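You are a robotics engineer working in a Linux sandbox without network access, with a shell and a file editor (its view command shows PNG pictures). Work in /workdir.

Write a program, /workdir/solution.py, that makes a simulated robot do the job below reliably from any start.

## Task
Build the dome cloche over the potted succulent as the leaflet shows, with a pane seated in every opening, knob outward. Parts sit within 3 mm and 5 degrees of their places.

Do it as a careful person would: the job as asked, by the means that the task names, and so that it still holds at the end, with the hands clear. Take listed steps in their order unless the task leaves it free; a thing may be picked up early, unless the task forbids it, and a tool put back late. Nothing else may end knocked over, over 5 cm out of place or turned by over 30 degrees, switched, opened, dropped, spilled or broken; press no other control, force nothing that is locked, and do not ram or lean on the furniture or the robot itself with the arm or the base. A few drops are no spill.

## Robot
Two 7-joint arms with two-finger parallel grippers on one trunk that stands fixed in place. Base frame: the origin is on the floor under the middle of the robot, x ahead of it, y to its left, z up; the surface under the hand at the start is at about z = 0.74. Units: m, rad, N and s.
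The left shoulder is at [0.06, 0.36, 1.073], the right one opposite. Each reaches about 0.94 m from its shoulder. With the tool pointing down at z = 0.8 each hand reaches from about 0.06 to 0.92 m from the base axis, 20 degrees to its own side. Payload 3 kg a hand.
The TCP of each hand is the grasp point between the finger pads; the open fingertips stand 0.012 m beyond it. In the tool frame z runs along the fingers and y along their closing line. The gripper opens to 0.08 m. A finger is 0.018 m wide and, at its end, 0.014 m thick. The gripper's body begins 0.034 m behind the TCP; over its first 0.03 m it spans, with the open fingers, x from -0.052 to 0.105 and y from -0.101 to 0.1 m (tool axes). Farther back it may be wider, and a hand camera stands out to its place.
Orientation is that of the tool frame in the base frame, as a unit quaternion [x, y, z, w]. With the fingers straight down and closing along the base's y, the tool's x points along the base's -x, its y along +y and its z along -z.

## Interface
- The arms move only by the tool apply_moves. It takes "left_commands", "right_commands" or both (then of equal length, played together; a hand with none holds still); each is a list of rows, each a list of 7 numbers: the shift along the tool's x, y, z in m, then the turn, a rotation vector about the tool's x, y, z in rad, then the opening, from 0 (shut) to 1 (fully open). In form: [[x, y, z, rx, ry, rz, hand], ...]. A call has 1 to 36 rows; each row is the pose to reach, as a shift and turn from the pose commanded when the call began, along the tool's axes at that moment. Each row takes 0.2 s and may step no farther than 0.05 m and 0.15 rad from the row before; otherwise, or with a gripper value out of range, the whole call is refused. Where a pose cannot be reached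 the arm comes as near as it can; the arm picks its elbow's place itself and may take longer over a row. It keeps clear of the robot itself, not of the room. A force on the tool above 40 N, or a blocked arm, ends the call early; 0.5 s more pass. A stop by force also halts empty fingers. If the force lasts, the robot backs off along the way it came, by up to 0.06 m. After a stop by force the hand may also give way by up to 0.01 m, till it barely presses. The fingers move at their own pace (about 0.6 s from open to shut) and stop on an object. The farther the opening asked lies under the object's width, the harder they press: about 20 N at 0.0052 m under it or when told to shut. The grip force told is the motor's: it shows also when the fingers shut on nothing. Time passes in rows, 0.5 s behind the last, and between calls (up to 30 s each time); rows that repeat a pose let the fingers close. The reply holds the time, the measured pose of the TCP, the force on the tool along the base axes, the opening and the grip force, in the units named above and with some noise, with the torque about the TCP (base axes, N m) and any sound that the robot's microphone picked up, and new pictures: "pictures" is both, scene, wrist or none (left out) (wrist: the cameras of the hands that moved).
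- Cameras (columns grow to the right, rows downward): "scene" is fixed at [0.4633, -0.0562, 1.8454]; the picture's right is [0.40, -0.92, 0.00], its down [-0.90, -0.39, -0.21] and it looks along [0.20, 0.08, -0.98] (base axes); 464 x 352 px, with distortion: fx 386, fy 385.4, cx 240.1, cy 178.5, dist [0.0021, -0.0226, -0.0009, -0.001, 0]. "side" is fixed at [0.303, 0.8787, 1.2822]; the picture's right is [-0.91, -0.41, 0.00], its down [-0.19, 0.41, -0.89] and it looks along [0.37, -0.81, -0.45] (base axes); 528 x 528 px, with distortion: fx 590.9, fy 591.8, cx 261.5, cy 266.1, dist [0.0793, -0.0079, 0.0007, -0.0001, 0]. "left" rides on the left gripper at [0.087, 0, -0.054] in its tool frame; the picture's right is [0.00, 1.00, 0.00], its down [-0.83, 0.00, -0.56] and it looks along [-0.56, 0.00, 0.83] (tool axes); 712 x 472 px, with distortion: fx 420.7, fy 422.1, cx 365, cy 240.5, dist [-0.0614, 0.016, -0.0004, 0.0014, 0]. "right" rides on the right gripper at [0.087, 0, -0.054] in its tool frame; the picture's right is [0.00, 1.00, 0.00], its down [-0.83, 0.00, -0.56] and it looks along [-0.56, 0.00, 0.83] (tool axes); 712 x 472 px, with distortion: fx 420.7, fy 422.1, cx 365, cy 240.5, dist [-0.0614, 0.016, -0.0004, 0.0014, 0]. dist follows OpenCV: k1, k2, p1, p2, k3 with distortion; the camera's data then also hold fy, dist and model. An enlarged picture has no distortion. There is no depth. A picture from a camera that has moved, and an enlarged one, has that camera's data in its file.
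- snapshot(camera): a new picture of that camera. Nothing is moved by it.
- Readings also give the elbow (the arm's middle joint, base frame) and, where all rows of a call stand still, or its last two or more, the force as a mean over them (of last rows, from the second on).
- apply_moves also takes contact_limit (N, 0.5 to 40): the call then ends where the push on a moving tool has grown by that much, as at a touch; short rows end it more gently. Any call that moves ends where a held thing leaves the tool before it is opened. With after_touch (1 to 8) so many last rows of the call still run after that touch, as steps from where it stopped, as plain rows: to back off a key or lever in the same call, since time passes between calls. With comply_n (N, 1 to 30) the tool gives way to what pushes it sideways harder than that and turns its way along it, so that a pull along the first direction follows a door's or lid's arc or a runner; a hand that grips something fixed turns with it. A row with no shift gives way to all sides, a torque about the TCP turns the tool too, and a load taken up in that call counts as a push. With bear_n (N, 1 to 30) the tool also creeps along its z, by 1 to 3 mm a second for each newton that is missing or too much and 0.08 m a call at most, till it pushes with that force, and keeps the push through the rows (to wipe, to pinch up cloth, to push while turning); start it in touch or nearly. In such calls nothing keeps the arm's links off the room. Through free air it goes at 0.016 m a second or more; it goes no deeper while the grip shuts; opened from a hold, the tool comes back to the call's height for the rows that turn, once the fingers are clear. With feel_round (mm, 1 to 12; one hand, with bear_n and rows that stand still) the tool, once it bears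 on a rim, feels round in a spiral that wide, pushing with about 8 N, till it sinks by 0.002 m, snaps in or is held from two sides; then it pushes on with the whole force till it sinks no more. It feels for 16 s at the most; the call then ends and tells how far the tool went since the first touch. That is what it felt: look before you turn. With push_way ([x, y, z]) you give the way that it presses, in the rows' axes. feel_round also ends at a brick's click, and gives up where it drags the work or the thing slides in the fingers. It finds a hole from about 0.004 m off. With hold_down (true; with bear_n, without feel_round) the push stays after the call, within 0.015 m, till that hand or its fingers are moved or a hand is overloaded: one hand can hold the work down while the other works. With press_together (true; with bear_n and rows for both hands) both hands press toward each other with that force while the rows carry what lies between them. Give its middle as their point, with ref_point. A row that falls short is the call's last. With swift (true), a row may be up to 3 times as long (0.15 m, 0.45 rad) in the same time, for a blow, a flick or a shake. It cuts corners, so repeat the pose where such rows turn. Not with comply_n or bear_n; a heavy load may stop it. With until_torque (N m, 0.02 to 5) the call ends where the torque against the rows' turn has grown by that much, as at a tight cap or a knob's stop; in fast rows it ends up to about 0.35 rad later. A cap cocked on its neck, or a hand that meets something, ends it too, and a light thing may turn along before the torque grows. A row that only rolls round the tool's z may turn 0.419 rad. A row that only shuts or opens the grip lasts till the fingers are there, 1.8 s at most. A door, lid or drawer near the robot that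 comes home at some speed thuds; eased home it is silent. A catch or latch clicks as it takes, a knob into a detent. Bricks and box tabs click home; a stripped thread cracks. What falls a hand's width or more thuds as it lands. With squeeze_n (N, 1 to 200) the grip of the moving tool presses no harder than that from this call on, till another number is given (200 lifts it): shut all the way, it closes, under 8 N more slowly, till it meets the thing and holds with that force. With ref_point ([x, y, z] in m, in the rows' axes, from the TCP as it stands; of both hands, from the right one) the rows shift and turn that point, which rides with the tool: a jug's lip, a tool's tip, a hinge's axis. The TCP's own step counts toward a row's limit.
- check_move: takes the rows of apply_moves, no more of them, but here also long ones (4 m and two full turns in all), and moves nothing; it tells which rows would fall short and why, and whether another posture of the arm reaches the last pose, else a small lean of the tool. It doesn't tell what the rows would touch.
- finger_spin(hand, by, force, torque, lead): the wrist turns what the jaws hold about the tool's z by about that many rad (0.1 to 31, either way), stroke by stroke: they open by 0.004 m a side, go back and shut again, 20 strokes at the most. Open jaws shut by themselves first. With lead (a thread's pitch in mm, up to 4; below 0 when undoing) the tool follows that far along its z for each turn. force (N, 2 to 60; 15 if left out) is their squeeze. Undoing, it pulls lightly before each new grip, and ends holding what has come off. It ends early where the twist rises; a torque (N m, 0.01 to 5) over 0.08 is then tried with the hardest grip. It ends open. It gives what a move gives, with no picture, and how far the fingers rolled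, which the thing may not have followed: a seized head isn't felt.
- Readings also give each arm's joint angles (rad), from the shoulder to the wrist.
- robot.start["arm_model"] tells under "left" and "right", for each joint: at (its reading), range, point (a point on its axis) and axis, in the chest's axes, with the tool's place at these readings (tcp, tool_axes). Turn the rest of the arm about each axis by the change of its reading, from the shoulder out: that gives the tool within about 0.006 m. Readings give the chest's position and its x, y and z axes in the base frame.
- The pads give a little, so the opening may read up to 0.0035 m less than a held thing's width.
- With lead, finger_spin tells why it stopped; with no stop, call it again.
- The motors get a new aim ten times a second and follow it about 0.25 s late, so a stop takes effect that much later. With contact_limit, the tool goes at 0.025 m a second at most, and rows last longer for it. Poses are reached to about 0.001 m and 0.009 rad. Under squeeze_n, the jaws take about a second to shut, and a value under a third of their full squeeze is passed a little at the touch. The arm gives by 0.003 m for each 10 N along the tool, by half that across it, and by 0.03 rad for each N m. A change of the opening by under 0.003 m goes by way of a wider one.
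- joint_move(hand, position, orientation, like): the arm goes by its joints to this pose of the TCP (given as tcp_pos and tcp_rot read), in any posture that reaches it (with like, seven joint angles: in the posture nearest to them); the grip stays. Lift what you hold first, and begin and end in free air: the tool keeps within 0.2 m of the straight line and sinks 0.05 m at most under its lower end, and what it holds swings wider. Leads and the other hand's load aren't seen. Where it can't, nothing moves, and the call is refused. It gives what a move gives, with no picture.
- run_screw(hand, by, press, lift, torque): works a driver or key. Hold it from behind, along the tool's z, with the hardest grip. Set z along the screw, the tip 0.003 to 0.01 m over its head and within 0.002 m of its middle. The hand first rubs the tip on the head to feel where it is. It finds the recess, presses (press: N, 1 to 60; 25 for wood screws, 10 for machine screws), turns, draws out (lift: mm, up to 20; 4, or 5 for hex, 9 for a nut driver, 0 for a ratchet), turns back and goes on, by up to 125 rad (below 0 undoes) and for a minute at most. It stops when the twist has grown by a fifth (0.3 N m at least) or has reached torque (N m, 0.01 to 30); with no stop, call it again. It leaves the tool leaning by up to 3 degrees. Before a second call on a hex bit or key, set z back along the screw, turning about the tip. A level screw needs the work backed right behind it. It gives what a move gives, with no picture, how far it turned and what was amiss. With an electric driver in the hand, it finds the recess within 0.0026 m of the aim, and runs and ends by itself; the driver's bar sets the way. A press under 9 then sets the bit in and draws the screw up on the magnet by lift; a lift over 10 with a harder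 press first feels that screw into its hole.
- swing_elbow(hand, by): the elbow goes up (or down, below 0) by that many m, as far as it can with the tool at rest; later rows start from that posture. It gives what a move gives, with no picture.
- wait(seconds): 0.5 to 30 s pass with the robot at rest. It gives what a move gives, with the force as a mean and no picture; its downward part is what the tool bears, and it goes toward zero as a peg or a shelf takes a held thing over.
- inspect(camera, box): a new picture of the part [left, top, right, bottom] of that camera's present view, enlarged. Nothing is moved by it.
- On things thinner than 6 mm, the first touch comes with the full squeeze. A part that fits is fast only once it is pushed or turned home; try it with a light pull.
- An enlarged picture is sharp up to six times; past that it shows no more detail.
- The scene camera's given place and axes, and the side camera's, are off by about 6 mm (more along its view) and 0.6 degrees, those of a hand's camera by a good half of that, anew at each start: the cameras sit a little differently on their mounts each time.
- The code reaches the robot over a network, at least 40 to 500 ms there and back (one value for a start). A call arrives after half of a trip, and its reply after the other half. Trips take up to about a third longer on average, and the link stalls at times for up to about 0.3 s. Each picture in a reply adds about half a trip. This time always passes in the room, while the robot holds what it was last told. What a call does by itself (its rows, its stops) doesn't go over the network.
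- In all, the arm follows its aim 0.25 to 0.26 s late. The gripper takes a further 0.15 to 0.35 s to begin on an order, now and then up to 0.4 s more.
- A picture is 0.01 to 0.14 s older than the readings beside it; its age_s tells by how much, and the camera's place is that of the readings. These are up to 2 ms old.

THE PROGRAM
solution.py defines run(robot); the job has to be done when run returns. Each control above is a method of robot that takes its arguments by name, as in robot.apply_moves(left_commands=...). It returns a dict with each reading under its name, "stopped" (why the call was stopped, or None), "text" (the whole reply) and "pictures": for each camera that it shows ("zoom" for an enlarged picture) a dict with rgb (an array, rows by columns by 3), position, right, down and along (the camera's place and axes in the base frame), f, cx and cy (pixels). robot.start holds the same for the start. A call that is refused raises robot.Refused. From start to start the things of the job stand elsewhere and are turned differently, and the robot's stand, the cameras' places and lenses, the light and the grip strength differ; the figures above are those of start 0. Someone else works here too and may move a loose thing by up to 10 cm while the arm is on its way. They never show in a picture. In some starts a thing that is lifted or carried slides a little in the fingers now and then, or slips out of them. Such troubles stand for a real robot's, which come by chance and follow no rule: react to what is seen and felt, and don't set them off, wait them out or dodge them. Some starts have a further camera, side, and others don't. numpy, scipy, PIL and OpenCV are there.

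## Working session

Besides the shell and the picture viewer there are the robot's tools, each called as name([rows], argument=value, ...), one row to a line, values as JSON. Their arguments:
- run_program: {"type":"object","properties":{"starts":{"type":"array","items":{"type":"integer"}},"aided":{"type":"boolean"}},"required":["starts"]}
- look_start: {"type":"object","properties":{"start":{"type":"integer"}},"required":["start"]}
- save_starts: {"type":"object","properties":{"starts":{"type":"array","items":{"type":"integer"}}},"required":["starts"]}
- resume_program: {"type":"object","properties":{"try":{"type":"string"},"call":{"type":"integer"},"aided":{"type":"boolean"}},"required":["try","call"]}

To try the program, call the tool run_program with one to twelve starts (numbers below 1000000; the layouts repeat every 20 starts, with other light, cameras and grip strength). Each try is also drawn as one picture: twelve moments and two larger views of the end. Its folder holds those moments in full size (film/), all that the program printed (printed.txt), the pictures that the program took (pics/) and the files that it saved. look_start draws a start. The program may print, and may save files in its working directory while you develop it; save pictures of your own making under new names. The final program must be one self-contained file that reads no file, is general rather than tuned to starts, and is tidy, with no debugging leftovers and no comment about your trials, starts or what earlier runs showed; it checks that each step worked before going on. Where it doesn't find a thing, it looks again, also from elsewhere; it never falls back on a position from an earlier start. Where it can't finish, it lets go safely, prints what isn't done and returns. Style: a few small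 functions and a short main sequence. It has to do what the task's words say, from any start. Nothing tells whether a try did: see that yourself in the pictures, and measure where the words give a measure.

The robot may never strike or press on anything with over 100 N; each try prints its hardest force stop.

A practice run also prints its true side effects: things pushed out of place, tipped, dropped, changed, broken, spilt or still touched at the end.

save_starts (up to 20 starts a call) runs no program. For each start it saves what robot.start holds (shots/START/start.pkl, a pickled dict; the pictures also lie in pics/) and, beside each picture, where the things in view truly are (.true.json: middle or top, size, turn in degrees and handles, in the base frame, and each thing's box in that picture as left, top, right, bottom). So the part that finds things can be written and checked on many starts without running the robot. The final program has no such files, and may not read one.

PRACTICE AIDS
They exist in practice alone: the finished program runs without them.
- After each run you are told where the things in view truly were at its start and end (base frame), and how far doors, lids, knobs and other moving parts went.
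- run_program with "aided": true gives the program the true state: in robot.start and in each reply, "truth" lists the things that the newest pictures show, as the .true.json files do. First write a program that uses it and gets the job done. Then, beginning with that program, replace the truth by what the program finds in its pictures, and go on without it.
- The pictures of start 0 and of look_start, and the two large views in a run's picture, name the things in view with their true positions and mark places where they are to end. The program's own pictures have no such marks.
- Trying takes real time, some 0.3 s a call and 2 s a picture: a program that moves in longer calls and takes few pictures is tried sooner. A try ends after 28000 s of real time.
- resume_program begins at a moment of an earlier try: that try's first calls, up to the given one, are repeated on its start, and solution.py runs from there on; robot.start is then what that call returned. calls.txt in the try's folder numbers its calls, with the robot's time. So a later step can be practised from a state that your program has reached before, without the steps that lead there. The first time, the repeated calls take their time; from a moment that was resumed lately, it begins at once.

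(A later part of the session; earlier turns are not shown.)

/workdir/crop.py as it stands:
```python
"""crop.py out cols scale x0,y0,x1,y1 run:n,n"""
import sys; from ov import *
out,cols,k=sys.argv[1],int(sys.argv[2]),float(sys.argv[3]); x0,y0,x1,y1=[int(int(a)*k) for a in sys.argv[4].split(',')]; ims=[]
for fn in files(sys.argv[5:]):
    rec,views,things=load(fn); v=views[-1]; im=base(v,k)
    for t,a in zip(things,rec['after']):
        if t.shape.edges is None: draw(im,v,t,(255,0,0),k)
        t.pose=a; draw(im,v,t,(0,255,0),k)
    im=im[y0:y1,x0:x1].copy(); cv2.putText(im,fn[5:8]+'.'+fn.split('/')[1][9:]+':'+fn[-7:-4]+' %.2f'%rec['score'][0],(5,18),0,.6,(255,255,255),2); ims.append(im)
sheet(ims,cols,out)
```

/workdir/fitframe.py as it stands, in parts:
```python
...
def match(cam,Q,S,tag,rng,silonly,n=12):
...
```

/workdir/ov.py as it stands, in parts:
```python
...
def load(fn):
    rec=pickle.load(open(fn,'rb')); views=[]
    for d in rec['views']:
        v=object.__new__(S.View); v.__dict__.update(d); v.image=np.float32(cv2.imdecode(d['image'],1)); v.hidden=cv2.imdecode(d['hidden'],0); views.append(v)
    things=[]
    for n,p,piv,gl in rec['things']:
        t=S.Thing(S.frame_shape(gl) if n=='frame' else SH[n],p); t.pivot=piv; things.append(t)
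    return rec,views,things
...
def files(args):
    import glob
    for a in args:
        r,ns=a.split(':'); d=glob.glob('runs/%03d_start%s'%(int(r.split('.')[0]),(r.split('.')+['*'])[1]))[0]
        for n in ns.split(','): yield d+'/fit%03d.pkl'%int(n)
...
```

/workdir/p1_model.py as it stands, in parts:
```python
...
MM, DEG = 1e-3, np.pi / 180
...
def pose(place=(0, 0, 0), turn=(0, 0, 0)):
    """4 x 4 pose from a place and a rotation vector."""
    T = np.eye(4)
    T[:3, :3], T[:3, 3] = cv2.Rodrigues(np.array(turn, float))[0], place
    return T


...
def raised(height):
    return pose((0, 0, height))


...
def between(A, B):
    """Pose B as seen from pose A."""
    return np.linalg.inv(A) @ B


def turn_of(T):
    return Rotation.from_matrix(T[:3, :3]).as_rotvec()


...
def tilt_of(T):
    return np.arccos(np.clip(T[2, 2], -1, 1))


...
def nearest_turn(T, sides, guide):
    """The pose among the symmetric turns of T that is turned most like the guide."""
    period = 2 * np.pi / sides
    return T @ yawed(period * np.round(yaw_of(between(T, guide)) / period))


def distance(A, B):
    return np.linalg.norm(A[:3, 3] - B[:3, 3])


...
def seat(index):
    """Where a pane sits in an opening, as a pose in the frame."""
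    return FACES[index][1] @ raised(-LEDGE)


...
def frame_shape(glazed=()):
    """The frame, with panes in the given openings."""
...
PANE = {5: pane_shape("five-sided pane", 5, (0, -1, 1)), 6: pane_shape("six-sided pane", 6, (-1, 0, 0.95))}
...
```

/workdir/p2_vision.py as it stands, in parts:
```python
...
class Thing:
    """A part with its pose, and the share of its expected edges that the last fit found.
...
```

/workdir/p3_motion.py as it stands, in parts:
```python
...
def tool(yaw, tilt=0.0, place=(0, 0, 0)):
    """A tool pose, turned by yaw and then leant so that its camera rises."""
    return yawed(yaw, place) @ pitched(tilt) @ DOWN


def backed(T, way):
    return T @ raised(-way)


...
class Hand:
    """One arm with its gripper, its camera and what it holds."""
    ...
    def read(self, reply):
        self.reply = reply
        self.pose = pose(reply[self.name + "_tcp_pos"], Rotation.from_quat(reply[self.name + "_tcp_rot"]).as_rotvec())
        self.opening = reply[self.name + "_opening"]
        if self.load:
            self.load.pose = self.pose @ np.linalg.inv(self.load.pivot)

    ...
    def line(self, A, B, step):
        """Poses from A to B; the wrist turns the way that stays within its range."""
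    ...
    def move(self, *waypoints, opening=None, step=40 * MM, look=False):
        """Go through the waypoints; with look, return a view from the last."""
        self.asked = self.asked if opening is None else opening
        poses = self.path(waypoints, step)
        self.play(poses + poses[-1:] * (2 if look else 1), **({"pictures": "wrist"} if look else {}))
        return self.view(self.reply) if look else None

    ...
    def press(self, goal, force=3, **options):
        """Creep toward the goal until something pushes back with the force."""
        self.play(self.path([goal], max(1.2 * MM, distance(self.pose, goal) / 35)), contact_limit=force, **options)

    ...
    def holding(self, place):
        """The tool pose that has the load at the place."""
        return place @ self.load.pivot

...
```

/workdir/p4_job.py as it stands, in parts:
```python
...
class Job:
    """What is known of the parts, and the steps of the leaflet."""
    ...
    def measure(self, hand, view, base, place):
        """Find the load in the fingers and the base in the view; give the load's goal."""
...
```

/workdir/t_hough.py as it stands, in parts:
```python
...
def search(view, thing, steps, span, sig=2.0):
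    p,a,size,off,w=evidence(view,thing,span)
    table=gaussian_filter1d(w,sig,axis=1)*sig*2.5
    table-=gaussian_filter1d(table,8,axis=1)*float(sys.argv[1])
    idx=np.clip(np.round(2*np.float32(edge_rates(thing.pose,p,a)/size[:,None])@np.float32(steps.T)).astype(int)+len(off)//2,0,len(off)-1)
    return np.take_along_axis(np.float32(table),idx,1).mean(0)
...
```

```bash
cd /workdir && python3 - <<'E'
import pickle,numpy as np
for n in (121,122,123):
    r=pickle.load(open('runs/010_start9/fit%03d.pkl'%n,'rb'))
    print(n,r['things'][0][0],r['after'][0][:3,3])
    for t in r['truth']: print('   ',{k:v for k,v in t.items() if k not in('box','boxes')})
E
grep -n "ERR\|press<" runs/010_start9/printed.txt | cut -c1-170 | head -40; python3 crop.py v/a.png 2 2 180,60,560,400 10.9:122,123,138,139
```

```text
121 frame [0.76624524 0.12669176 0.7537326 ]
    {'name': 'cloche deck', 'centre': [0.766, 0.127, 0.751], 'size': [0.242, 0.241, 0.022], 'yaw': 107.0, 'tilt': 0, 'foot_top_z': [0.74, 0.762]}
    {'name': 'dome frame', 'centre': [0.767, 0.124, 0.806], 'size': [0.212, 0.223, 0.104], 'yaw': 106.0, 'tilt': 0, 'foot_top_z': [0.754, 0.857]}
    {'name': 'potted succulent', 'centre': [0.766, 0.127, 0.782], 'size': [0.047, 0.047, 0.057], 'yaw': -84.0, 'tilt': 0, 'foot_top_z': [0.754, 0.811]}
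    {'name': 'five-sided pane', 'centre': [0.795, 0.032, 0.8], 'size': [0.06, 0.063, 0.019], 'yaw': -156.0, 'tilt': 63, 'foot_top_z': [0.761, 0.84]}
    {'name': 'six-sided pane', 'centre': [0.748, 0.192, 0.837], 'size': [0.071, 0.08, 0.019], 'yaw': 40.0, 'tilt': 37, 'foot_top_z': [0.797, 0.876]}
    {'name': 'six-sided pane', 'centre': [0.685, 0.132, 0.857], 'size': [0.071, 0.08, 0.019], 'yaw': 112.0, 'tilt': 37, 'foot_top_z': [0.817, 0.896]}
    {'name': 'six-sided pane', 'centre': [0.793, -0.193, 0.757], 'size': [0.071, 0.08, 0.019], 'yaw': 115.0, 'tilt': 0, 'foot_top_z': [0.748, 0.767]}
    {'name': 'six-sided pane', 'centre': [0.859, -0.292, 0.757], 'size': [0.071, 0.08, 0.019], 'yaw': 112.0, 'tilt': 0, 'foot_top_z': [0.748, 0.767]}
    {'name': 'six-sided pane', 'centre': [0.702, -0.27, 0.757], 'size': [0.071, 0.08, 0.019], 'yaw': 119.0, 'tilt': 0, 'foot_top_z': [0.748, 0.767]}
    {'name': 'five-sided pane', 'centre': [0.866, 0.126, 0.8], 'size': [0.06, 0.063, 0.019], 'yaw': -84.0, 'tilt': 63, 'foot_top_z': [0.761, 0.84]}
    {'name': 'five-sided pane', 'centre': [0.686, 0.188, 0.8], 'size': [0.06, 0.063, 0.019], 'yaw': 60.0, 'tilt': 63, 'foot_top_z': [0.761, 0.84]}
    {'name': 'five-sided pane', 'centre': [0.799, 0.222, 0.8], 'size': [0.06, 0.063, 0.019], 'yaw': -12.0, 'tilt': 63, 'foot_top_z': [0.761, 0.84]}
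    {'name': 'five-sided pane', 'centre': [0.684, 0.07, 0.8], 'size': [0.06, 0.063, 0.019], 'yaw': 132.0, 'tilt': 63, 'foot_top_z': [0.761, 0.84]}
    {'name': 'five-sided pane', 'centre': [0.87, -0.207, 0.757], 'size': [0.06, 0.063, 0.019], 'yaw': 76.0, 'tilt': 0, 'foot_top_z': [0.748, 0.767]}
    {'name': 'dome pane board', 'centre': [0.754, -0.188, 0.744], 'size': [0.27, 0.32, 0.008], 'yaw': -98.0, 'tilt': 0, 'foot_top_z': [0.74, 0.748]}
    {'name': 'cloche leaflet', 'centre': [1.107, 0.113, 0.873], 'size': [0.42, 0.193, 0.265], 'yaw': -101.0, 'tilt': 0, 'foot_top_z': [0.74, 1.005]}
122 six-sided pane [0.70470173 0.12997826 0.83107116]
    {'name': 'cloche deck', 'centre': [0.766, 0.127, 0.751], 'size': [0.242, 0.241, 0.022], 'yaw': 107.0, 'tilt': 0, 'foot_top_z': [0.74, 0.762]}
    {'name': 'dome frame', 'centre': [0.767, 0.124, 0.806], 'size': [0.212, 0.223, 0.104], 'yaw': 106.0, 'tilt': 0, 'foot_top_z': [0.754, 0.857]}
    {'name': 'potted succulent', 'centre': [0.766, 0.127, 0.782], 'size': [0.047, 0.047, 0.057], 'yaw': -84.0, 'tilt': 0, 'foot_top_z': [0.754, 0.811]}
    {'name': 'five-sided pane', 'centre': [0.795, 0.032, 0.8], 'size': [0.06, 0.063, 0.019], 'yaw': -156.0, 'tilt': 63, 'foot_top_z': [0.761, 0.84]}
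    {'name': 'six-sided pane', 'centre': [0.748, 0.192, 0.837], 'size': [0.071, 0.08, 0.019], 'yaw': 40.0, 'tilt': 37, 'foot_top_z': [0.797, 0.876]}
    {'name': 'six-sided pane', 'centre': [0.699, 0.131, 0.839], 'size': [0.071, 0.08, 0.019], 'yaw': 112.0, 'tilt': 38, 'foot_top_z': [0.8, 0.879]}
    {'name': 'six-sided pane', 'centre': [0.793, -0.193, 0.757], 'size': [0.071, 0.08, 0.019], 'yaw': 115.0, 'tilt': 0, 'foot_top_z': [0.748, 0.767]}
    {'name': 'six-sided pane', 'centre': [0.859, -0.292, 0.757], 'size': [0.071, 0.08, 0.019], 'yaw': 112.0, 'tilt': 0, 'foot_top_z': [0.748, 0.767]}
    {'name': 'six-sided pane', 'centre': [0.702, -0.27, 0.757], 'size': [0.071, 0.08, 0.019], 'yaw': 119.0, 'tilt': 0, 'foot_top_z': [0.748, 0.767]}
    {'name': 'five-sided pane', 'centre': [0.866, 0.126, 0.8], 'size': [0.06, 0.063, 0.019], 'yaw': -84.0, 'tilt': 63, 'foot_top_z': [0.761, 0.84]}
    {'name': 'five-sided pane', 'centre': [0.686, 0.188, 0.8], 'size': [0.06, 0.063, 0.019], 'yaw': 60.0, 'tilt': 63, 'foot_top_z': [0.761, 0.84]}
    {'name': 'five-sided pane', 'centre': [0.799, 0.222, 0.8], 'size': [0.06, 0.063, 0.019], 'yaw': -12.0, 'tilt': 63, 'foot_top_z': [0.761, 0.84]}
    {'name': 'five-sided pane', 'centre': [0.684, 0.07, 0.8], 'size': [0.06, 0.063, 0.019], 'yaw': 132.0, 'tilt': 63, 'foot_top_z': [0.761, 0.84]}
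    {'name': 'five-sided pane', 'centre': [0.87, -0.207, 0.757], 'size': [0.06, 0.063, 0.019], 'yaw': 76.0, 'tilt': 0, 'foot_top_z': [0.748, 0.767]}
    {'name': 'dome pane board', 'centre': [0.754, -0.188, 0.744], 'size': [0.27, 0.32, 0.008], 'yaw': -98.0, 'tilt': 0, 'foot_top_z': [0.74, 0.748]}
    {'name': 'cloche leaflet', 'centre': [1.107, 0.113, 0.873], 'size': [0.42, 0.193, 0.265], 'yaw': -101.0, 'tilt': 0, 'foot_top_z': [0.74, 1.005]}
123 frame [0.76618631 0.12671202 0.75375097]
    {'name': 'cloche deck', 'centre': [0.766, 0.127, 0.751], 'size': [0.242, 0.241, 0.022], 'yaw': 107.0, 'tilt': 0, 'foot_top_z': [0.74, 0.762]}
    {'name': 'dome frame', 'centre': [0.767, 0.124, 0.806], 'size': [0.212, 0.223, 0.104], 'yaw': 106.0, 'tilt': 0, 'foot_top_z': [0.754, 0.857]}
    {'name': 'potted succulent', 'centre': [0.766, 0.127, 0.782], 'size': [0.047, 0.047, 0.057], 'yaw': -84.0, 'tilt': 0, 'foot_top_z': [0.754, 0.811]}
    {'name': 'five-sided pane', 'centre': [0.795, 0.032, 0.8], 'size': [0.06, 0.063, 0.019], 'yaw': -156.0, 'tilt': 63, 'foot_top_z': [0.761, 0.84]}
    {'name': 'six-sided pane', 'centre': [0.748, 0.192, 0.837], 'size': [0.071, 0.08, 0.019], 'yaw': 40.0, 'tilt': 37, 'foot_top_z': [0.797, 0.876]}
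    {'name': 'six-sided pane', 'centre': [0.699, 0.131, 0.839], 'size': [0.071, 0.08, 0.019], 'yaw': 112.0, 'tilt': 38, 'foot_top_z': [0.8, 0.879]}
    {'name': 'six-sided pane', 'centre': [0.793, -0.193, 0.757], 'size': [0.071, 0.08, 0.019], 'yaw': 115.0, 'tilt': 0, 'foot_top_z': [0.748, 0.767]}
    {'name': 'six-sided pane', 'centre': [0.859, -0.292, 0.757], 'size': [0.071, 0.08, 0.019], 'yaw': 112.0, 'tilt': 0, 'foot_top_z': [0.748, 0.767]}
    {'name': 'six-sided pane', 'centre': [0.702, -0.27, 0.757], 'size': [0.071, 0.08, 0.019], 'yaw': 119.0, 'tilt': 0, 'foot_top_z': [0.748, 0.767]}
    {'name': 'five-sided pane', 'centre': [0.866, 0.126, 0.8], 'size': [0.06, 0.063, 0.019], 'yaw': -84.0, 'tilt': 63, 'foot_top_z': [0.761, 0.84]}
    {'name': 'five-sided pane', 'centre': [0.686, 0.188, 0.8], 'size': [0.06, 0.063, 0.019], 'yaw': 60.0, 'tilt': 63, 'foot_top_z': [0.761, 0.84]}
    {'name': 'five-sided pane', 'centre': [0.799, 0.222, 0.8], 'size': [0.06, 0.063, 0.019], 'yaw': -12.0, 'tilt': 63, 'foot_top_z': [0.761, 0.84]}
    {'name': 'five-sided pane', 'centre': [0.684, 0.07, 0.8], 'size': [0.06, 0.063, 0.019], 'yaw': 132.0, 'tilt': 63, 'foot_top_z': [0.761, 0.84]}
    {'name': 'five-sided pane', 'centre': [0.87, -0.207, 0.757], 'size': [0.06, 0.063, 0.019], 'yaw': 76.0, 'tilt': 0, 'foot_top_z': [0.748, 0.767]}
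    {'name': 'dome pane board', 'centre': [0.754, -0.188, 0.744], 'size': [0.27, 0.32, 0.008], 'yaw': -98.0, 'tilt': 0, 'foot_top_z': [0.74, 0.748]}
    {'name': 'cloche leaflet', 'centre': [1.107, 0.113, 0.873], 'size': [0.42, 0.193, 0.265], 'yaw': -101.0, 'tilt': 0, 'foot_top_z': [0.74, 1.005]}
26:  ERR [ -0.5 -55.6  21.5] [0.1 0.  0.8]
28:t60 r press<insert<place_pot n14 [741.7 141.4 787.3] y-162.2 t30.1 e[ 2.9  0.5 -3.6] op45.9/40 F[0.5 1.  0. ] M0.03 q[ 0.5  1.2  0.2  1.  -0.7  0.5 -2.3] stopped in ro
42:  ERR [-3.2 -1.4 36.5] [-0.2  0.1  0.5]
46:t90 l press<insert<place_frame n13 [759.  165.9 848.5] y-36.3 t0.6 e[ 0.4  0.4 -1.8] op11.4/40 F[ 0.4 -0.1 -0.1] M0.12 q[ 0.2  0.8  0.1  1.4 -0.1  0.9 -0.3] stopped in
48:  ERR [-0.3  0.2  0.2] [-0.   0.2  0.2]
74:  ERR [-1.3  2.6 26.1] [-0.3 -0.3  0.7]
77:t131 r press<insert<glaze n10 [634.  147.4 802.9] y177.0 t63.8 e[-0.5  0.2 -2.1] op12.6/40 F[-0.4  0.9 -0.2] M0.01 q[ 1.2  1.  -0.5  1.5 -1.4  0.5 -0.8] stopped in row
80:  ERR [0.8 0.4 0.5] [0.2 0.1 0.2]
107:  ERR [ 0.4  1.4 26. ] [0.3 0.4 0.4]
110:t179 r press<insert<glaze n10 [641.9 140.6 802.7] y178.0 t63.7 e[ 0.3 -0.1 -2. ] op12.7/40 F[0.2 0.4 0. ] M0.02 q[ 1.6  1.5 -1.1  1.6 -0.2  0.1 -1.4] stopped in row 1
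113:  ERR [0.5 0.1 0.4] [0.4 0.6 0.2]
142:  ERR [-0.4 -1.6 25.8] [-0.2  0.   0.4]
146:t229 r press<insert<glaze n10 [651.8 136.2 804.6] y177.2 t63.7 e[-0.1  0.2 -1.6] op12.8/40 F[-0.7  0.2  0.1] M0.04 q[ 1.7  1.6 -1.1  1.6  0.3  0.1 -1.8] stopped in ro
149:  ERR [1.1 0.4 0.1] [ 1.3 -0.1  0.6]
195:  ERR [-0.7 -0.2 24. ] [-0.2  0.   7.4]
199:t308 r press<insert<glaze n10 [656.6 133.9 804.5] y168.1 t63.6 e[-0.3 -0.1 -2.1] op12.3/40 F[ 0.  -0.2  0. ] M0.04 q[ 1.6  1.5 -1.1  1.6  0.1  0.1 -1.6] stopped in ro
202:  ERR [0.7 0.1 0.6] [ 0.1 -0.   0.3]
230:  ERR [-0.7  2.6 24.4] [-0.  -0.   0.6]
234:t356 r press<insert<glaze n11 [658.2 135.3 804.7] y174.3 t63.7 e[-1.  -0.7 -2.3] op12.8/40 F[-0.1  0.5  0.7] M0.03 q[ 1.6  1.6 -1.2  1.6  0.4  0.2 -1.8] stopped in ro
237:  ERR [ 1.  -0.3  0.8] [-0.3  0.1 -0. ]
263:  ERR [-1.   2.9 24.4] [-0.3 -1.   0.3]
266:t400 r press<insert<glaze n10 [693.4 130.9 843.7] y176.1 t38.9 e[ 0.1 -0.1 -2. ] op13.0/40 F[-0.9 -0.7 -0.8] M0.04 q[ 1.3  1.2 -0.8  1.4  0.4  0.4 -2.4] stopped in ro
269:  ERR [-0.3 -0.3  1. ] [ 0.1  1.2 -0.1]
296:  ERR [ 0.6 -1.  24.6] [ 0.2 -1.1  0.2]
300:t448 r press<insert<glaze n10 [695.  130.8 846.7] y177.2 t38.3 e[ 0.7 -0.7 -3.7] op13.1/40 F[-1.   0.2  0.3] M0.05 q[ 1.3  1.2 -0.9  1.4  0.5  0.4 -2.5] stopped in ro
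303:  ERR [-0.5 -0.5  2.3] [-0.2 -0.1 -0.4]
308:  ERR [ 0.5  0.6 24.3] [ 0.3 -0.1 -0.1]
310:t454 r press<insert<glaze n10 [695.2 130.1 846.8] y177.8 t38.5 e[ 0.8  0.1 -3.5] op13.1/40 F[-0.4  0.4  0.2] M0.05 q[ 1.3  1.2 -0.8  1.4  0.5  0.4 -2.4] stopped in ro
313:  ERR [-0.8 -0.1  2.3] [-0.1  0.3  0. ]
318:  ERR [ 0.5  0.4 25.8] [-0.1 -0.2 -0.5]
322:t463 r press<insert<glaze n11 [695.2 129.8 846.5] y177.8 t38.1 e[ 0.5  0.5 -3.4] op13.1/40 F[0.6 0.2 0.4] M0.05 q[ 1.3  1.2 -0.8  1.4  0.5  0.4 -2.4] stopped in row 9
325:  ERR [-0.2  0.2  2.1] [ 0.2 -0.4 -0.2]
330:  ERR [ 0.6  0.6 25.5] [ 0.3  0.4 -0.2]
332:t469 r press<insert<glaze n10 [694.8 130.8 847. ] y178.1 t38.5 e[ 0.1 -0.8 -4.1] op13.1/40 F[-0.7 -0.6  0.7] M0.05 q[ 1.3  1.2 -0.8  1.4  0.4  0.4 -2.4] stopped in ro
335:  ERR [-0.3 -0.7  2.6] [0.2 0.1 0.1]
341:t480 r press<put_back<clear_hands n15 [ 625.4 -259.1  766.4] y166.1 t1.1 e[-0.5 -0.5 -1.9] op13.1/40 F[ 0.2 -0.3  0.1] M0.05 q[ 0.7  0.7 -0.5  2.1  0.7  0.5 -3.2] sto
```

View /workdir/v/a.png

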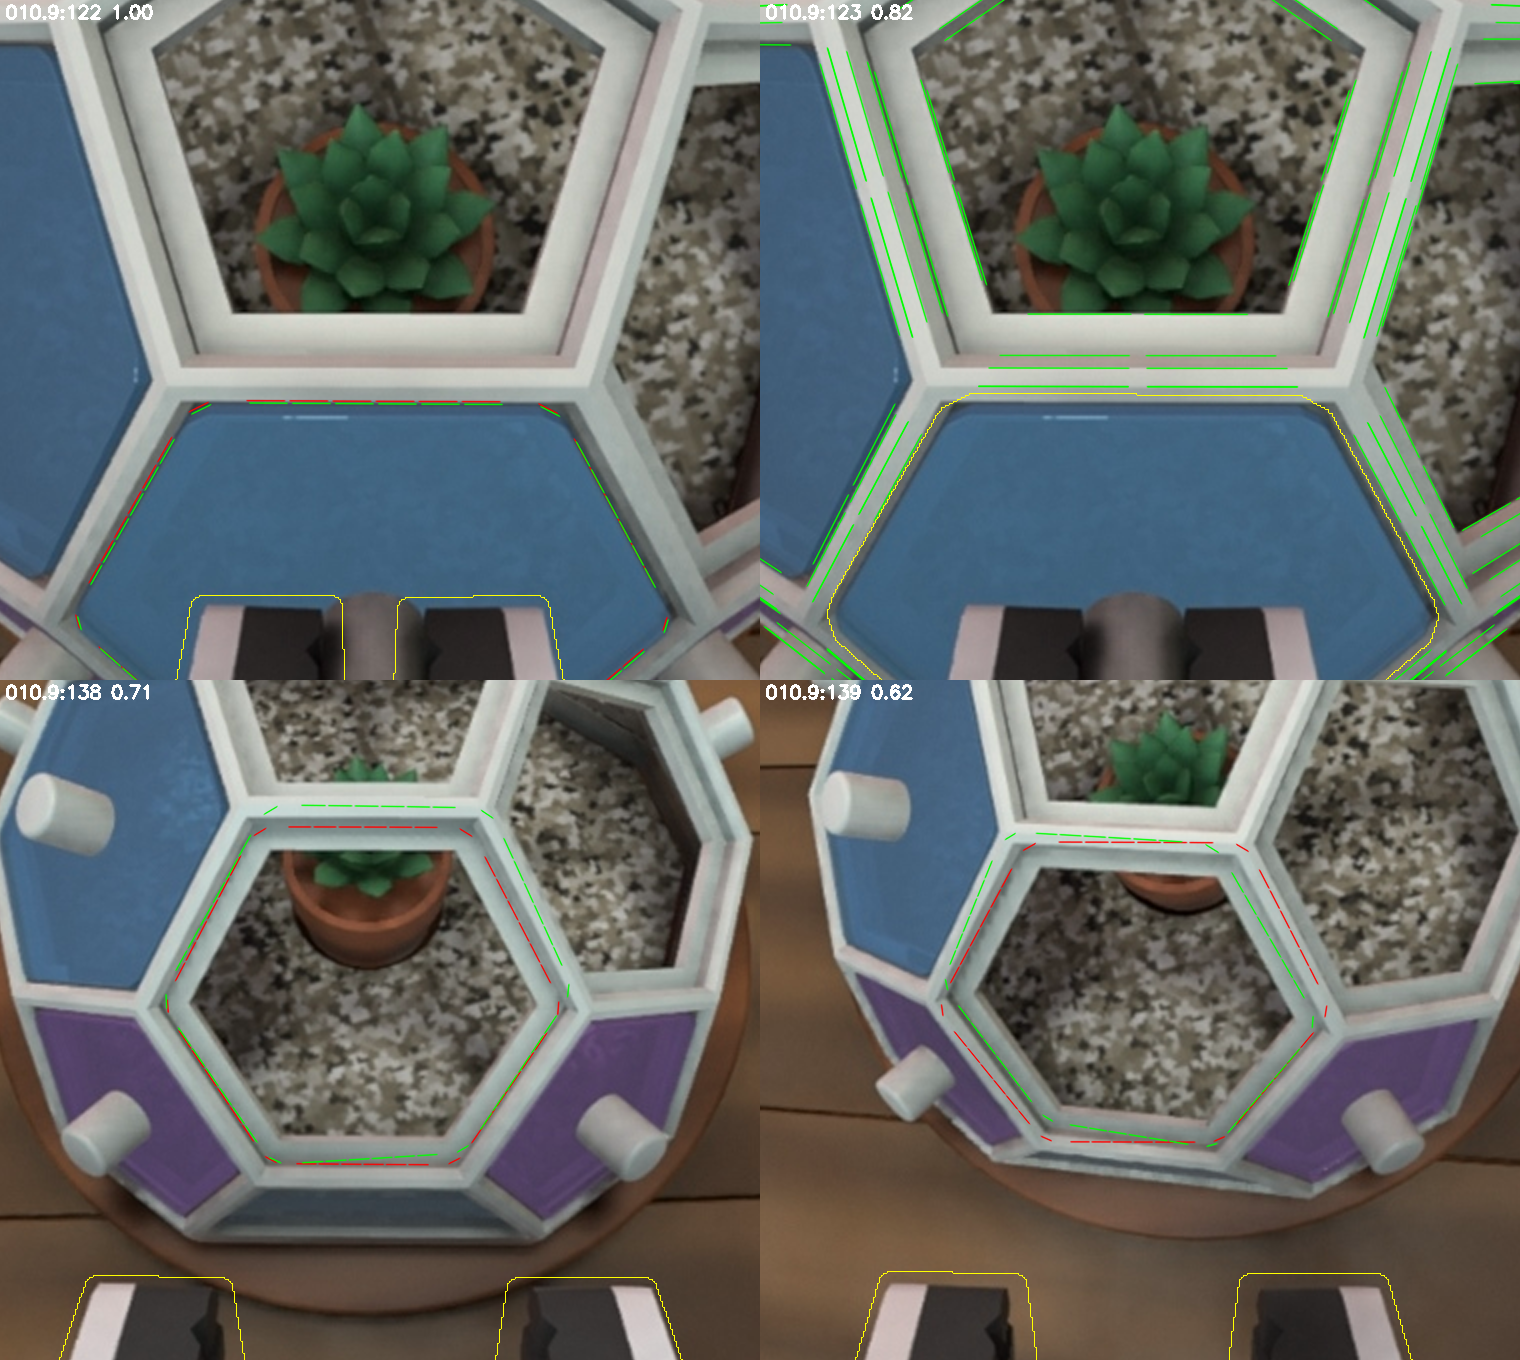

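```bash
cd /workdir && cat > pressstat.py <<'E'
import sys,glob,re,numpy as np
np.set_printoptions(precision=2,suppress=True,linewidth=200)
rows={}
for d in sorted(sum((glob.glob('runs/%03d_start*'%int(a)) for a in sys.argv[1:]),[])):
    L=open(glob.glob(d+'/log.txt')[0] if glob.glob(d+'/log.txt') else d+'/printed.txt').read().split('\n')
    for i,l in enumerate(L):
        if 'press<insert<glaze' in l and 'ERR' in L[i+3]:
            t=float(re.search(r' t(\S+) e\[',l)[1]); kind=L[i+1].split()[2]; tp=float(re.search(r' t(\S+) moved',L[i+1])[1])
            kind='top' if tp<15 else kind
            e=np.array(re.findall(r'-?\d+\.\d*',L[i+3]),float)
            rows.setdefault(kind,[]).append((d[5:],e))
for k,v in rows.items():
    E=np.array([e for _,e in v]); ok=E[:,2]<1.2
    print(k,len(E),'ok',ok.sum(),'mean',E[ok].mean(0),'sd',E[ok].std(0))
    for (d,e),o in zip(v,ok):
        if not o: print('    ',d,e)
E
python3 pressstat.py 9 10; grep -n "" runs/010_start6/printed.txt | grep -A7 "press<insert<glaze" | grep "ERR\|LOC.*(glaze" | cut -c1-150 | head -12
```

```text
five 56 ok 53 mean [ 0.61  0.01  0.44 -0.08  0.37 -0.03] sd [0.27 0.29 0.26 0.5  0.31 0.24]
     010_start11 [-1.  -0.1  2.6 -0.2  0.3  0.1]
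     010_start12 [ 0.8 -0.5  1.2 -0.9  0.5  0.6]
     010_start8 [ 1.7 -0.4  3.4 -0.2  0.1 -0.1]
six- 55 ok 41 mean [ 0.11 -0.01  0.78  0.01  0.55 -0.02] sd [0.44 0.44 0.17 0.16 0.66 0.16]
     009_start0 [-0.6 -0.5  2.2 -0.2  0.1  0.2]
     009_start0 [-0.2 -0.3  1.9 -0.2 -0.2 -0. ]
     010_start1 [-0.4 -1.4  3.  -0.3 -0.   0. ]
     010_start1 [-0.4 -0.3  2.1 -0.2 -0.3  0. ]
     010_start11 [-0.  -0.7  2.2  0.  -0.4  0. ]
     010_start4 [-0.7 -1.5  3.3 -0.4  0.3 -0.2]
     010_start4 [-1.2 -0.1  2.7 -0.4  0.6 -0.1]
     010_start4 [ 0.2 -0.7  1.9 -0.1  0.   0.1]
     010_start8 [ 0.1 -0.7  2.  -0.4  0.  -0.2]
     010_start8 [-0.3  0.5  1.2  0.2  0.  -0.1]
     010_start9 [-0.5 -0.5  2.3 -0.2 -0.1 -0.4]
     010_start9 [-0.8 -0.1  2.3 -0.1  0.3  0. ]
     010_start9 [-0.2  0.2  2.1  0.2 -0.4 -0.2]
     010_start9 [-0.3 -0.7  2.6  0.2  0.1  0.1]
top 11 ok 8 mean [-0.04 -0.09  0.55 -0.17  0.15 -0.06] sd [0.2  0.39 0.15 0.39 0.21 0.19]
     010_start11 [-0.1 -0.8  2.4 -0.  -0.  -0.2]
     010_start8 [-0.1 -0.8  2.3 -0.   0.3  0. ]
     010_start8 [-0.7 -0.7  3.   0.1  0.1 -0.2]
79:  ERR [ 0.7 -0.5  0.5] [-0.5  0.5 -0.1]
82:  LOC 35 five ok s1.00 [713.1 102.9 794.5] y175.0 t63.0 moved [ 0.6  0.7 -0.7] [ 0.5 -0.8  0.2] (glaze<attempt)
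112:  ERR [1.  0.1 0.7] [-0.   0.2 -0.1]
115:  LOC 50 five ok s1.00 [702.3 105.9 794.6] y178.2 t63.3 moved [ 0.2 -0.1 -0.8] [ 0.1 -0.4  0.1] (glaze<attempt)
146:  ERR [ 0.4 -0.6  0.7] [-0.9  0.6 -0.3]
149:  LOC 64 five ok s1.00 [696.3 120.7 794.5] y173.0 t63.0 moved [ 0.9  0.4 -0.9] [ 1.1 -1.   0.3] (glaze<attempt)
182:  ERR [ 0.3 -0.   0.6] [-0.2  0.5 -0.1]
185:  LOC 77 five ok s1.00 [686.2 122.5 794.4] y175.0 t63.1 moved [ 0.9  0.4 -0.9] [ 0.3 -0.9  0. ] (glaze<attempt)
216:  ERR [ 0.6 -0.4  0.6] [-0.2  0.3 -0.1]
219:  LOC 89 five ok s1.00 [685.9 122.8 794.4] y175.4 t63.1 moved [ 1.1  0.2 -1. ] [ 0.5 -0.7  0.1] (glaze<attempt)
252:  ERR [-0.4 -0.   1. ] [0.4 1.2 0.2]
255:  LOC 102 six- ok s1.00 [716.8 120.5 828.7] y175.0 t37.6 moved [ 1.5 -0.4 -0.5] [-0.4 -1.1  0.5] (glaze<attempt)
```

```bash
cd /workdir && ls runs/010_start9 | grep -v fit | head; sed -n '20,26p' runs/010_start9/calls.txt | cut -c1-300; python3 - <<'E'
import glob,re,numpy as np
np.set_printoptions(precision=2,suppress=True,linewidth=200)
pairs={}
for d in glob.glob('runs/010_start*'):
    prev=None
    for l in open(d+'/printed.txt'):
        m=re.match(r't\d+ r (\S+) n(\d+) .* e\[(.*?)\] op',l)
        if m:
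            e=np.array(m[3].split(),float); k=m[1]
            if prev and 'stopped' not in prev[2]: pairs.setdefault((prev[0],k),[]).append((prev[1],e))
            prev=(k,e,l)
for k,v in pairs.items():
    if len(v)>40:
        a,b=np.array(v).transpose(1,0,2)
        print(k,len(v),'mean',b.mean(0),'sd',b.std(0),'corr',np.array([np.corrcoef(a[:,i],b[:,i])[0,1] for i in range(3)]))
E
```

```text
calls.txt
film
film.png
pics
printed.txt
solution.py
20 61.7 s apply_moves
21 63.7 s apply_moves
22 66.8 s apply_moves
23 69.6 s apply_moves
24 73.8 s apply_moves
25 76.1 s apply_moves
26 77.5 s apply_moves
('move<travel<look', 'move<travel<look') 62 mean [ 0.15  0.13 -0.13] sd [0.99 0.83 0.75] corr [-0.28 -0.13 -0.29]
('move<travel<park', 'move<travel<look') 105 mean [-0.01 -0.41  0.22] sd [1.12 1.15 0.97] corr [-0.39 -0.37 -0.41]
('move<travel<look', 'move<travel<pick') 106 mean [-0.14  0.06  0.27] sd [1.26 1.3  1.14] corr [-0.43 -0.18 -0.42]
('move<travel<pick', 'move<pick<glaze') 104 mean [ 0.31 -0.07 -0.19] sd [0.93 0.94 0.78] corr [-0.47 -0.41 -0.42]
('move<pick<glaze', 'grip<pick<glaze') 104 mean [-0.   -0.03 -0.  ] sd [0.13 0.18 0.16] corr [-0.18 -0.15 -0.05]
('grip<pick<glaze', 'move<glaze<attempt') 92 mean [-0.11  0.04  0.28] sd [0.59 0.57 0.69] corr [ 0.   -0.2  -0.15]
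('move<glaze<attempt', 'move<travel<glaze') 92 mean [-0.13 -0.02 -0.09] sd [1.09 0.97 0.93] corr [-0.45 -0.15 -0.1 ]
('move<travel<glaze', 'move<travel<glaze') 92 mean [ 0.23 -0.05 -0.14] sd [1.29 1.09 0.87] corr [-0.33 -0.51 -0.27]
('move<travel<glaze', 'move<insert<glaze') 92 mean [-0.09  0.28  0.15] sd [0.59 0.66 0.57] corr [-0.33 -0.37 -0.32]
('move<insert<glaze', 'move<settle<insert') 109 mean [ 0.08 -0.03 -0.03] sd [0.62 0.58 0.58] corr [-0.16 -0.38 -0.32]
('move<settle<insert', 'press<insert<glaze') 109 mean [ 0.15 -0.2  -2.23] sd [0.63 0.65 0.75] corr [-0.2  -0.32  0.  ]
('release<glaze<attempt', 'move<release<glaze') 91 mean [-0.1   0.25 -0.1 ] sd [0.67 0.71 0.72] corr [-0.02 -0.34 -0.13]
('move<release<glaze', 'move<travel<park') 91 mean [-0.03  0.26 -0.23] sd [1.26 1.17 1.43] corr [-0.06 -0.35  0.02]
('move<settle<insert', 'move<settle<insert') 136 mean [-0.   -0.09 -0.02] sd [0.48 0.53 0.46] corr [-0.32 -0.25 -0.36]
```

```bash
cd /workdir
cat p1_model.py p2_vision.py p3_motion.py > solution.py && cat >> solution.py <<'E'

def run(robot):
    import pickle
    np.set_printoptions(precision=2, suppress=True, linewidth=200)
    h = Hand(robot, "right"); cmd = [h.pose]; log = []
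    def go(goal, step, tag, **o):
        poses = h.line(cmd[0], goal, step); poses += poses[-1:]
        rel = [between(cmd[0], T) for T in poses]
        r = robot.apply_moves(right_commands=[[*map(float, T[:3, 3]), *map(float, turn_of(T)), 1.0] for T in rel], **o)
        h.read(r); cmd[0] = goal; e = between(goal, h.pose)
        log.append((tag, goal, h.pose, r["right_joint angles"]))
        return e
    rng = np.random.default_rng(0)
    go(tool(150*DEG, 0, (0.62, -0.24, 0.95)), .04, 'park')
    for name, G in (('hex', tool(177*DEG, 38*DEG, (0.66, -0.0, 0.87))), ('pent', tool(177*DEG, 63*DEG, (0.65, 0.0, 0.87)))):
        go(backed(G, .04), .04, 'in')
        for k in range(8):
            out = []
            H = G @ pose(np.r_[rng.normal(0, .003, 2), 0])
            for d, step, o in ((25, .02, {}), (12, .02, {}), (6, .02, {}), (3, .0012, dict(contact_limit=5)), (0, .0012, dict(contact_limit=5))):
                out.append(go(backed(H, d*MM) @ pose((.0008*(k>3)*(d<=3), 0, 0)), step, d, **o)[:3, 3] / MM)
            print(name, k, *out)
            go(backed(G, .04), .02, 'back')
    pickle.dump(log, open('resid.pkl', 'wb'))
E
python3 -c "import solution"
```

```text
(no output)
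```

run_program(starts=[9], aided=true)

```text
start 9: the program ran to its end; ended at 126 s after 99 calls; force stops 0; side effects: none; picture: runs/011_start9/film.png
truly, at the start (base frame, m): cloche deck middle [0.741, 0.142, 0.751], turned -90.0 degrees; dome frame middle [0.769, 0.4, 0.792], turned -92.0 degrees; potted succulent middle [0.883, -0.116, 0.776], turned 82.0 degrees; five-sided pane middle [0.714, -0.185, 0.757], turned 82.0 degrees; six-sided pane middle [0.649, -0.083, 0.757], turned 119.0 degrees; six-sided pane middle [0.624, -0.259, 0.757], turned 106.0 degrees; six-sided pane middle [0.793, -0.193, 0.757], turned 115.0 degrees; six-sided pane middle [0.859, -0.292, 0.757], turned 112.0 degrees; six-sided pane middle [0.702, -0.27, 0.757], turned 119.0 degrees; five-sided pane middle [0.636, -0.174, 0.757], turned 76.0 degrees; five-sided pane middle [0.727, -0.097, 0.757], turned 85.0 degrees; five-sided pane middle [0.805, -0.107, 0.757], turned 82.0 degrees; five-sided pane middle [0.78, -0.284, 0.757], turned 89.0 degrees; five-sided pane middle [0.87, -0.207, 0.757], turned 76.0 degrees; dome pane board middle [0.754, -0.188, 0.744], turned -98.0 degrees
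truly, at the end (base frame, m): cloche deck middle [0.741, 0.142, 0.751], turned -90.0 degrees; dome frame middle [0.769, 0.4, 0.792], turned -92.0 degrees; potted succulent middle [0.883, -0.116, 0.776], turned 82.0 degrees; five-sided pane middle [0.714, -0.185, 0.757], turned 82.0 degrees; six-sided pane middle [0.649, -0.083, 0.757], turned 119.0 degrees; six-sided pane middle [0.624, -0.259, 0.757], turned 106.0 degrees; six-sided pane middle [0.793, -0.193, 0.757], turned 115.0 degrees; six-sided pane middle [0.859, -0.292, 0.757], turned 112.0 degrees; six-sided pane middle [0.702, -0.27, 0.757], turned 119.0 degrees; five-sided pane middle [0.636, -0.174, 0.757], turned 76.0 degrees; five-sided pane middle [0.727, -0.097, 0.757], turned 85.0 degrees; five-sided pane middle [0.805, -0.107, 0.757], turned 82.0 degrees; five-sided pane middle [0.78, -0.284, 0.757], turned 89.0 degrees; five-sided pane middle [0.87, -0.207, 0.757], turned 76.0 degrees; dome pane board middle [0.754, -0.188, 0.744], turned -98.0 degrees
hex 0 [ 0.43 -1.04  0.25] [-0.43 -0.99 -0.73] [-1.2  -0.26 -0.48] [-0.17 -0.69 -0.77] [-0.22 -0.2  -0.26]
hex 1 [ 0.68  0.6  -0.38] [ 0.56 -0.41 -0.78] [ 0.07 -0.09 -0.44] [ 0.39 -0.29 -0.77] [ 0.59 -0.71 -0.32]
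hex 2 [ 0.54  0.17 -0.2 ] [ 0.58 -0.05 -0.1 ] [-0.28 -0.2  -0.3 ] [-0.06 -0.81 -0.21] [-0.49  0.19  0.52]
hex 3 [-1.16  0.47 -0.52] [-0.81 -0.16 -0.68] [-0.85  0.35 -0.74] [ 0.45 -0.3  -0.57] [ 0.41 -0.49 -0.94]
hex 4 [ 0.46 -0.83 -0.28] [ 0.06 -0.69 -1.53] [ 0.35 -1.15  0.18] [ 0.72 -0.07 -0.64] [ 0.04 -0.85 -0.23]
hex 5 [ 0.05 -0.2  -1.3 ] [-0.34 -0.33 -0.64] [-0.48  0.08 -0.41] [-0.15 -0.89  0.27] [-0.11 -0.67 -0.16]
hex 6 [ 0.71 -0.58  0.06] [ 0.18 -0.9   0.72] [-0.55 -0.45  0.25] [-0.08 -0.77 -0.49] [-0.6  -0.96 -0.09]
hex 7 [ 1.46 -0.38 -0.77] [ 1.33  0.1  -0.54] [0.04 0.13 0.32] [ 0.08 -0.08 -0.37] [ 0.23 -0.26 -0.97]
pent 0 [ 0.06 -0.02 -0.55] [ 1.19 -0.59  0.11] [-0.22  0.05  0.37] [-0.25 -0.08  0.19] [-0.33 -0.6  -0.1 ]
pent 1 [-1.2   1.38 -0.71] [-0.62  0.72 -0.  ] [-0.14 -0.08  0.23] [-0.03 -0.2  -0.36] [-0.14 -0.34 -0.28]
pent 2 [ 0.13 -0.3  -0.38] [ 0.74 -0.15  0.14] [0.31 0.15 0.78] [ 0.45 -0.25 -0.18] [-0.06 -0.18  0.01]
pent 3 [-0.47  0.11 -0.76] [-1.21  0.55 -1.33] [-0.74 -0.42 -2.01] [-0.33  0.41 -1.35] [-0.06 -0.56 -0.95]
pent 4 [-0.74  0.96 -0.43] [-0.7   0.36 -0.57] [-0.06  0.59 -1.14] [ 0.15  0.48 -0.17] [ 0.61 -0.18 -0.07]
pent 5 [ 0.49  0.07 -0.01] [ 0.67 -0.33 -0.31] [ 0.15  0.   -0.29] [ 0.43 -0.64 -0.73] [-0.12 -0.51  0.26]
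pent 6 [0.39 0.3  0.61] [0.58 0.31 0.1 ] [0.1  0.31 0.86] [ 0.21  0.2  -0.14] [ 0.45  0.29 -0.9 ]
pent 7 [-0.58 -1.2  -0.58] [-0.28 -2.39 -1.1 ] [ 0.3  -1.13 -0.02] [ 0.67 -0.    0.16] [-0.35 -0.52  0.23]
```

```bash
cd /workdir && grep -n " 44[0-4]\.[0-9] s\| 35[0-6]\.[0-9] s" runs/010_start9/calls.txt; sed -n '226,232p' runs/010_start9/printed.txt | cut -c1-150
cat > mkresume.py <<'E'
"""state literal for a resumed test: mkresume.state('10.9', pane_fit, frame_fit)"""
import pickle, glob, numpy as np, cv2, json
from ov import files
def state(run, a, b):
    fa, fb = files([run + ':%d,%d' % (a, b)]); A, B = (pickle.load(open(f, 'rb')) for f in (fa, fb)); v = A['views'][0]
    mount = np.linalg.inv(v['given']) @ v['pose']
    return "STATE = dict(mount=%r, pane=%r, sides=%d, frame=%r, glazed=%r)\n" % (mount.tolist(), A['after'][0].tolist(), 5 if 'five' in A['things'][0][0] else 6, B['after'][0].tolist(), B['things'][0][3])
E
cat > t_comply.py <<'E'

def run(robot):
    np.set_printoptions(precision=1, suppress=True, linewidth=200)
    job = Job(robot); hand = job.right; hand.mount = np.array(STATE['mount']); hand.gains = 1.0; hand.asked = 0
    frame = job.frame = Thing(frame_shape(STATE['glazed']), np.array(STATE['frame']))
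    pane = hand.load = Thing(PANE[STATE['sides']], np.array(STATE['pane'])); pane.pivot = between(pane.pose, hand.pose)
    place = min((seat(i) for i in range(11)), key=lambda s: distance(frame.pose @ s, pane.pose))
    goal = nearest_turn(frame.pose @ place, pane.shape.sides, pane.pose)
    def err(tag):
        g = job.measure(hand, hand.view(hand.reply), frame, place); e = between(g, pane.pose)
        print(' ', tag, 't%.0f' % hand.reply['t'], e[:3, 3] / MM, turn_of(e) / DEG, 'F', np.array(hand.reply['right_force']) @ g[:3, :3], 'frame', frame.pose[:3, 3] / MM, '%.1f' % (tilt_of(frame.pose) / DEG), (hand.reply['stopped'] or '')[:20])
        return e
    for opts in OPTS:
      for off in ((-1.3, 0), (0, 1.3), (1.3, -1)):
        print(opts, off)
        view = hand.move(hand.holding(goal @ raised(0.012)), step=20 * MM, look=True)
        goal = job.measure(hand, view, frame, place); aim = goal @ pose(np.r_[off, 0] * MM)
        hand.move(hand.holding(aim @ raised(6 * MM)))
        hand.press(hand.holding(aim @ raised(-1.5 * MM)), pictures="wrist"); e = err('press')
        if e[2, 3] > 1.3 * MM:
            o = dict(opts); n = o.pop('n')
            way = -goal[:3, 2] @ hand.pose[:3, :3]
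            try:
                hand.read(robot.apply_moves(right_commands=[[0] * 7] * n, pictures="wrist", push_way=[float(w) for w in way], **o)); err('bear ')
                print('   ', [l for l in hand.reply['text'].split('\n') if l and not l.startswith(('left_', 'right_', 't:', 'chest'))][:2])
            except robot.Refused as r: print('refused', r)
E
python3 - <<'E'
import mkresume
s=''.join(open(f).read() for f in ('p1_model.py','p2_vision.py','p3_motion.py','p4_job.py'))+mkresume.state('10.9',120,121)+"OPTS=[dict(n=10,bear_n=4,comply_n=1),dict(n=10,bear_n=6,comply_n=1)]\n"+open('t_comply.py').read()
open('solution.py','w').write(s)
E
python3 -c "import solution"
```

```text
152:152 350.9 s apply_moves
153:153 351.9 s apply_moves
154:154 353.1 s apply_moves
155:155 355.9 s apply_moves
195:195 441.2 s apply_moves
196:196 442.4 s apply_moves
197:197 443.6 s apply_moves
198:198 444.7 s apply_moves
t348 r move<travel<glaze n10 [622.6 136.4 823.6] y174.6 t63.3 e[-0.3  0.2 -1. ] op12.8/40 F[ 0.2  0.  -0.8] M0.01 q[ 1.8  1.6 -1.2  1.7  0.5  0.2 -1.9
t350 r move<insert<glaze n3 [637.6 134.1 816.7] y174.9 t63.6 e[0.3 1.  0.7] op12.8/40 F[ 0.  -0.4 -0.3] M0.02 q[ 1.7  1.6 -1.2  1.6  0.4  0.2 -1.9] 
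  LOC 94 five ok s1.00 [652.  132.6 807.2] y174.5 t63.7 moved [0.  0.4 0.3] [-0.3  0.1  0.1] (measure<insert)
  LOC 95 fram ok s0.84 [764.8 123.5 754. ] y-42.0 t0.3 moved [0.  0.7 0. ] [ 0.3 -0.1 -0.3] (measure<insert)
  ERR [-0.7  2.6 24.4] [-0.  -0.   0.6]
t351 r move<settle<insert n2 [650.8 136.2 809.9] y173.9 t63.7 e[ 0.3 -0.9  0.2] op12.8/39 F[-1.  -0.5 -0.2] M0.01 q[ 1.7  1.6 -1.2  1.6  0.4  0.2 -1.9
t352 r move<settle<insert n2 [650.7 136.3 810. ] y173.9 t63.7 e[ 0.4 -0.9  0.1] op12.8/40 F[-0.7  0.5 -0.2] M0.02 q[ 1.7  1.6 -1.2  1.6  0.4  0.2 -1.9
```

resume_program(try="010_start9", call=196, aided=true)

```text
start 9: the program ran to its end; ended at 476 s after 20 calls; force stops 0; side effects: cloche pane2 is still touched; picture: runs/012_start9/film.png
truly, at the start (base frame, m): cloche deck middle [0.741, 0.142, 0.751], turned -90.0 degrees; dome frame middle [0.769, 0.4, 0.792], turned -92.0 degrees; potted succulent middle [0.883, -0.116, 0.776], turned 82.0 degrees; five-sided pane middle [0.714, -0.185, 0.757], turned 82.0 degrees; six-sided pane middle [0.649, -0.083, 0.757], turned 119.0 degrees; six-sided pane middle [0.624, -0.259, 0.757], turned 106.0 degrees; six-sided pane middle [0.793, -0.193, 0.757], turned 115.0 degrees; six-sided pane middle [0.859, -0.292, 0.757], turned 112.0 degrees; six-sided pane middle [0.702, -0.27, 0.757], turned 119.0 degrees; five-sided pane middle [0.636, -0.174, 0.757], turned 76.0 degrees; five-sided pane middle [0.727, -0.097, 0.757], turned 85.0 degrees; five-sided pane middle [0.805, -0.107, 0.757], turned 82.0 degrees; five-sided pane middle [0.78, -0.284, 0.757], turned 89.0 degrees; five-sided pane middle [0.87, -0.207, 0.757], turned 76.0 degrees; dome pane board middle [0.754, -0.188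, 0.744], turned -98.0 degrees
truly, at the end (base frame, m): cloche deck middle [0.766, 0.127, 0.751], turned 107.0 degrees; dome frame middle [0.768, 0.123, 0.806], turned 107.0 degrees; potted succulent middle [0.766, 0.127, 0.782], turned -84.0 degrees; five-sided pane middle [0.798, 0.032, 0.8], turned -155.0 degrees; six-sided pane middle [0.747, 0.191, 0.837], turned 42.0 degrees; six-sided pane middle [0.7, 0.128, 0.837], turned 114.0 degrees; six-sided pane middle [0.793, -0.193, 0.757], turned 115.0 degrees; six-sided pane middle [0.859, -0.292, 0.757], turned 112.0 degrees; six-sided pane middle [0.702, -0.27, 0.757], turned 119.0 degrees; five-sided pane middle [0.867, 0.128, 0.8], turned -83.0 degrees; five-sided pane middle [0.685, 0.185, 0.8], turned 61.0 degrees; five-sided pane middle [0.797, 0.222, 0.8], turned -11.0 degrees; five-sided pane middle [0.686, 0.067, 0.8], turned 133.0 degrees; five-sided pane middle [0.87, -0.207, 0.757], turned 76.0 degrees; dome pane board middle [0.754, -0.188, 0.744], turned -98.0 degrees; cloche leaflet middle [1.107, 0.113, 0.873], turned -101.0 degrees
{'n': 10, 'bear_n': 4, 'comply_n': 1} (-1.3, 0)
  press t447 [-1.1 -0.2  2.5] [ 0.1  0.5 -0. ] F [ 0.5  0.  -0.2] frame [766.2 126.8 753.8] 0.2 stopped in row 5 (ri
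  bear  t450 [-0.3  0.4  0.8] [0.2 1.8 0. ] F [0.2 0.1 5.2] frame [766.5 126.8 754. ] 0.2 
    ["right joints allow a turn about the tool's z of: [4.712, -1.92]"]
{'n': 10, 'bear_n': 4, 'comply_n': 1} (0, 1.3)
  press t454 [1.  0.5 0.9] [ 0.6 -0.  -0.5] F [-0.2  0.3  0.7] frame [766.6 125.9 753.7] 0.2 stopped in row 6 (ri
{'n': 10, 'bear_n': 4, 'comply_n': 1} (1.3, -1)
  press t459 [ 1.  -0.6  0.6] [ 0.  -0.1  0.3] F [-0.3  0.2  0.1] frame [766.8 126.2 753.8] 0.2 stopped in row 7 (ri
{'n': 10, 'bear_n': 6, 'comply_n': 1} (-1.3, 0)
  press t463 [-1.9  0.1  3.7] [ 0.   0.5 -0. ] F [ 0.8  0.9 -0. ] frame [767.3 126.8 753.7] 0.2 stopped in row 5 (ri
  bear  t466 [-0.4 -0.1  0.8] [-0.1  1.9 -0.1] F [-0.3 -0.7  4.5] frame [767.4 126.5 753.8] 0.2 
    ["right joints allow a turn about the tool's z of: [4.887, -1.92]"]
{'n': 10, 'bear_n': 6, 'comply_n': 1} (0, 1.3)
  press t471 [0.5 0.8 0.5] [ 0.1  0.3 -0.1] F [ 0.2 -0.2 -0.4] frame [766.9 126.  753.9] 0.2 stopped in row 6 (ri
{'n': 10, 'bear_n': 6, 'comply_n': 1} (1.3, -1)
  press t476 [ 1.3 -0.4  0.5] [-0.  -0.3  0.2] F [-0.6 -0.  -0.2] frame [766.9 126.4 753.7] 0.2 stopped in row 7 (ri
```

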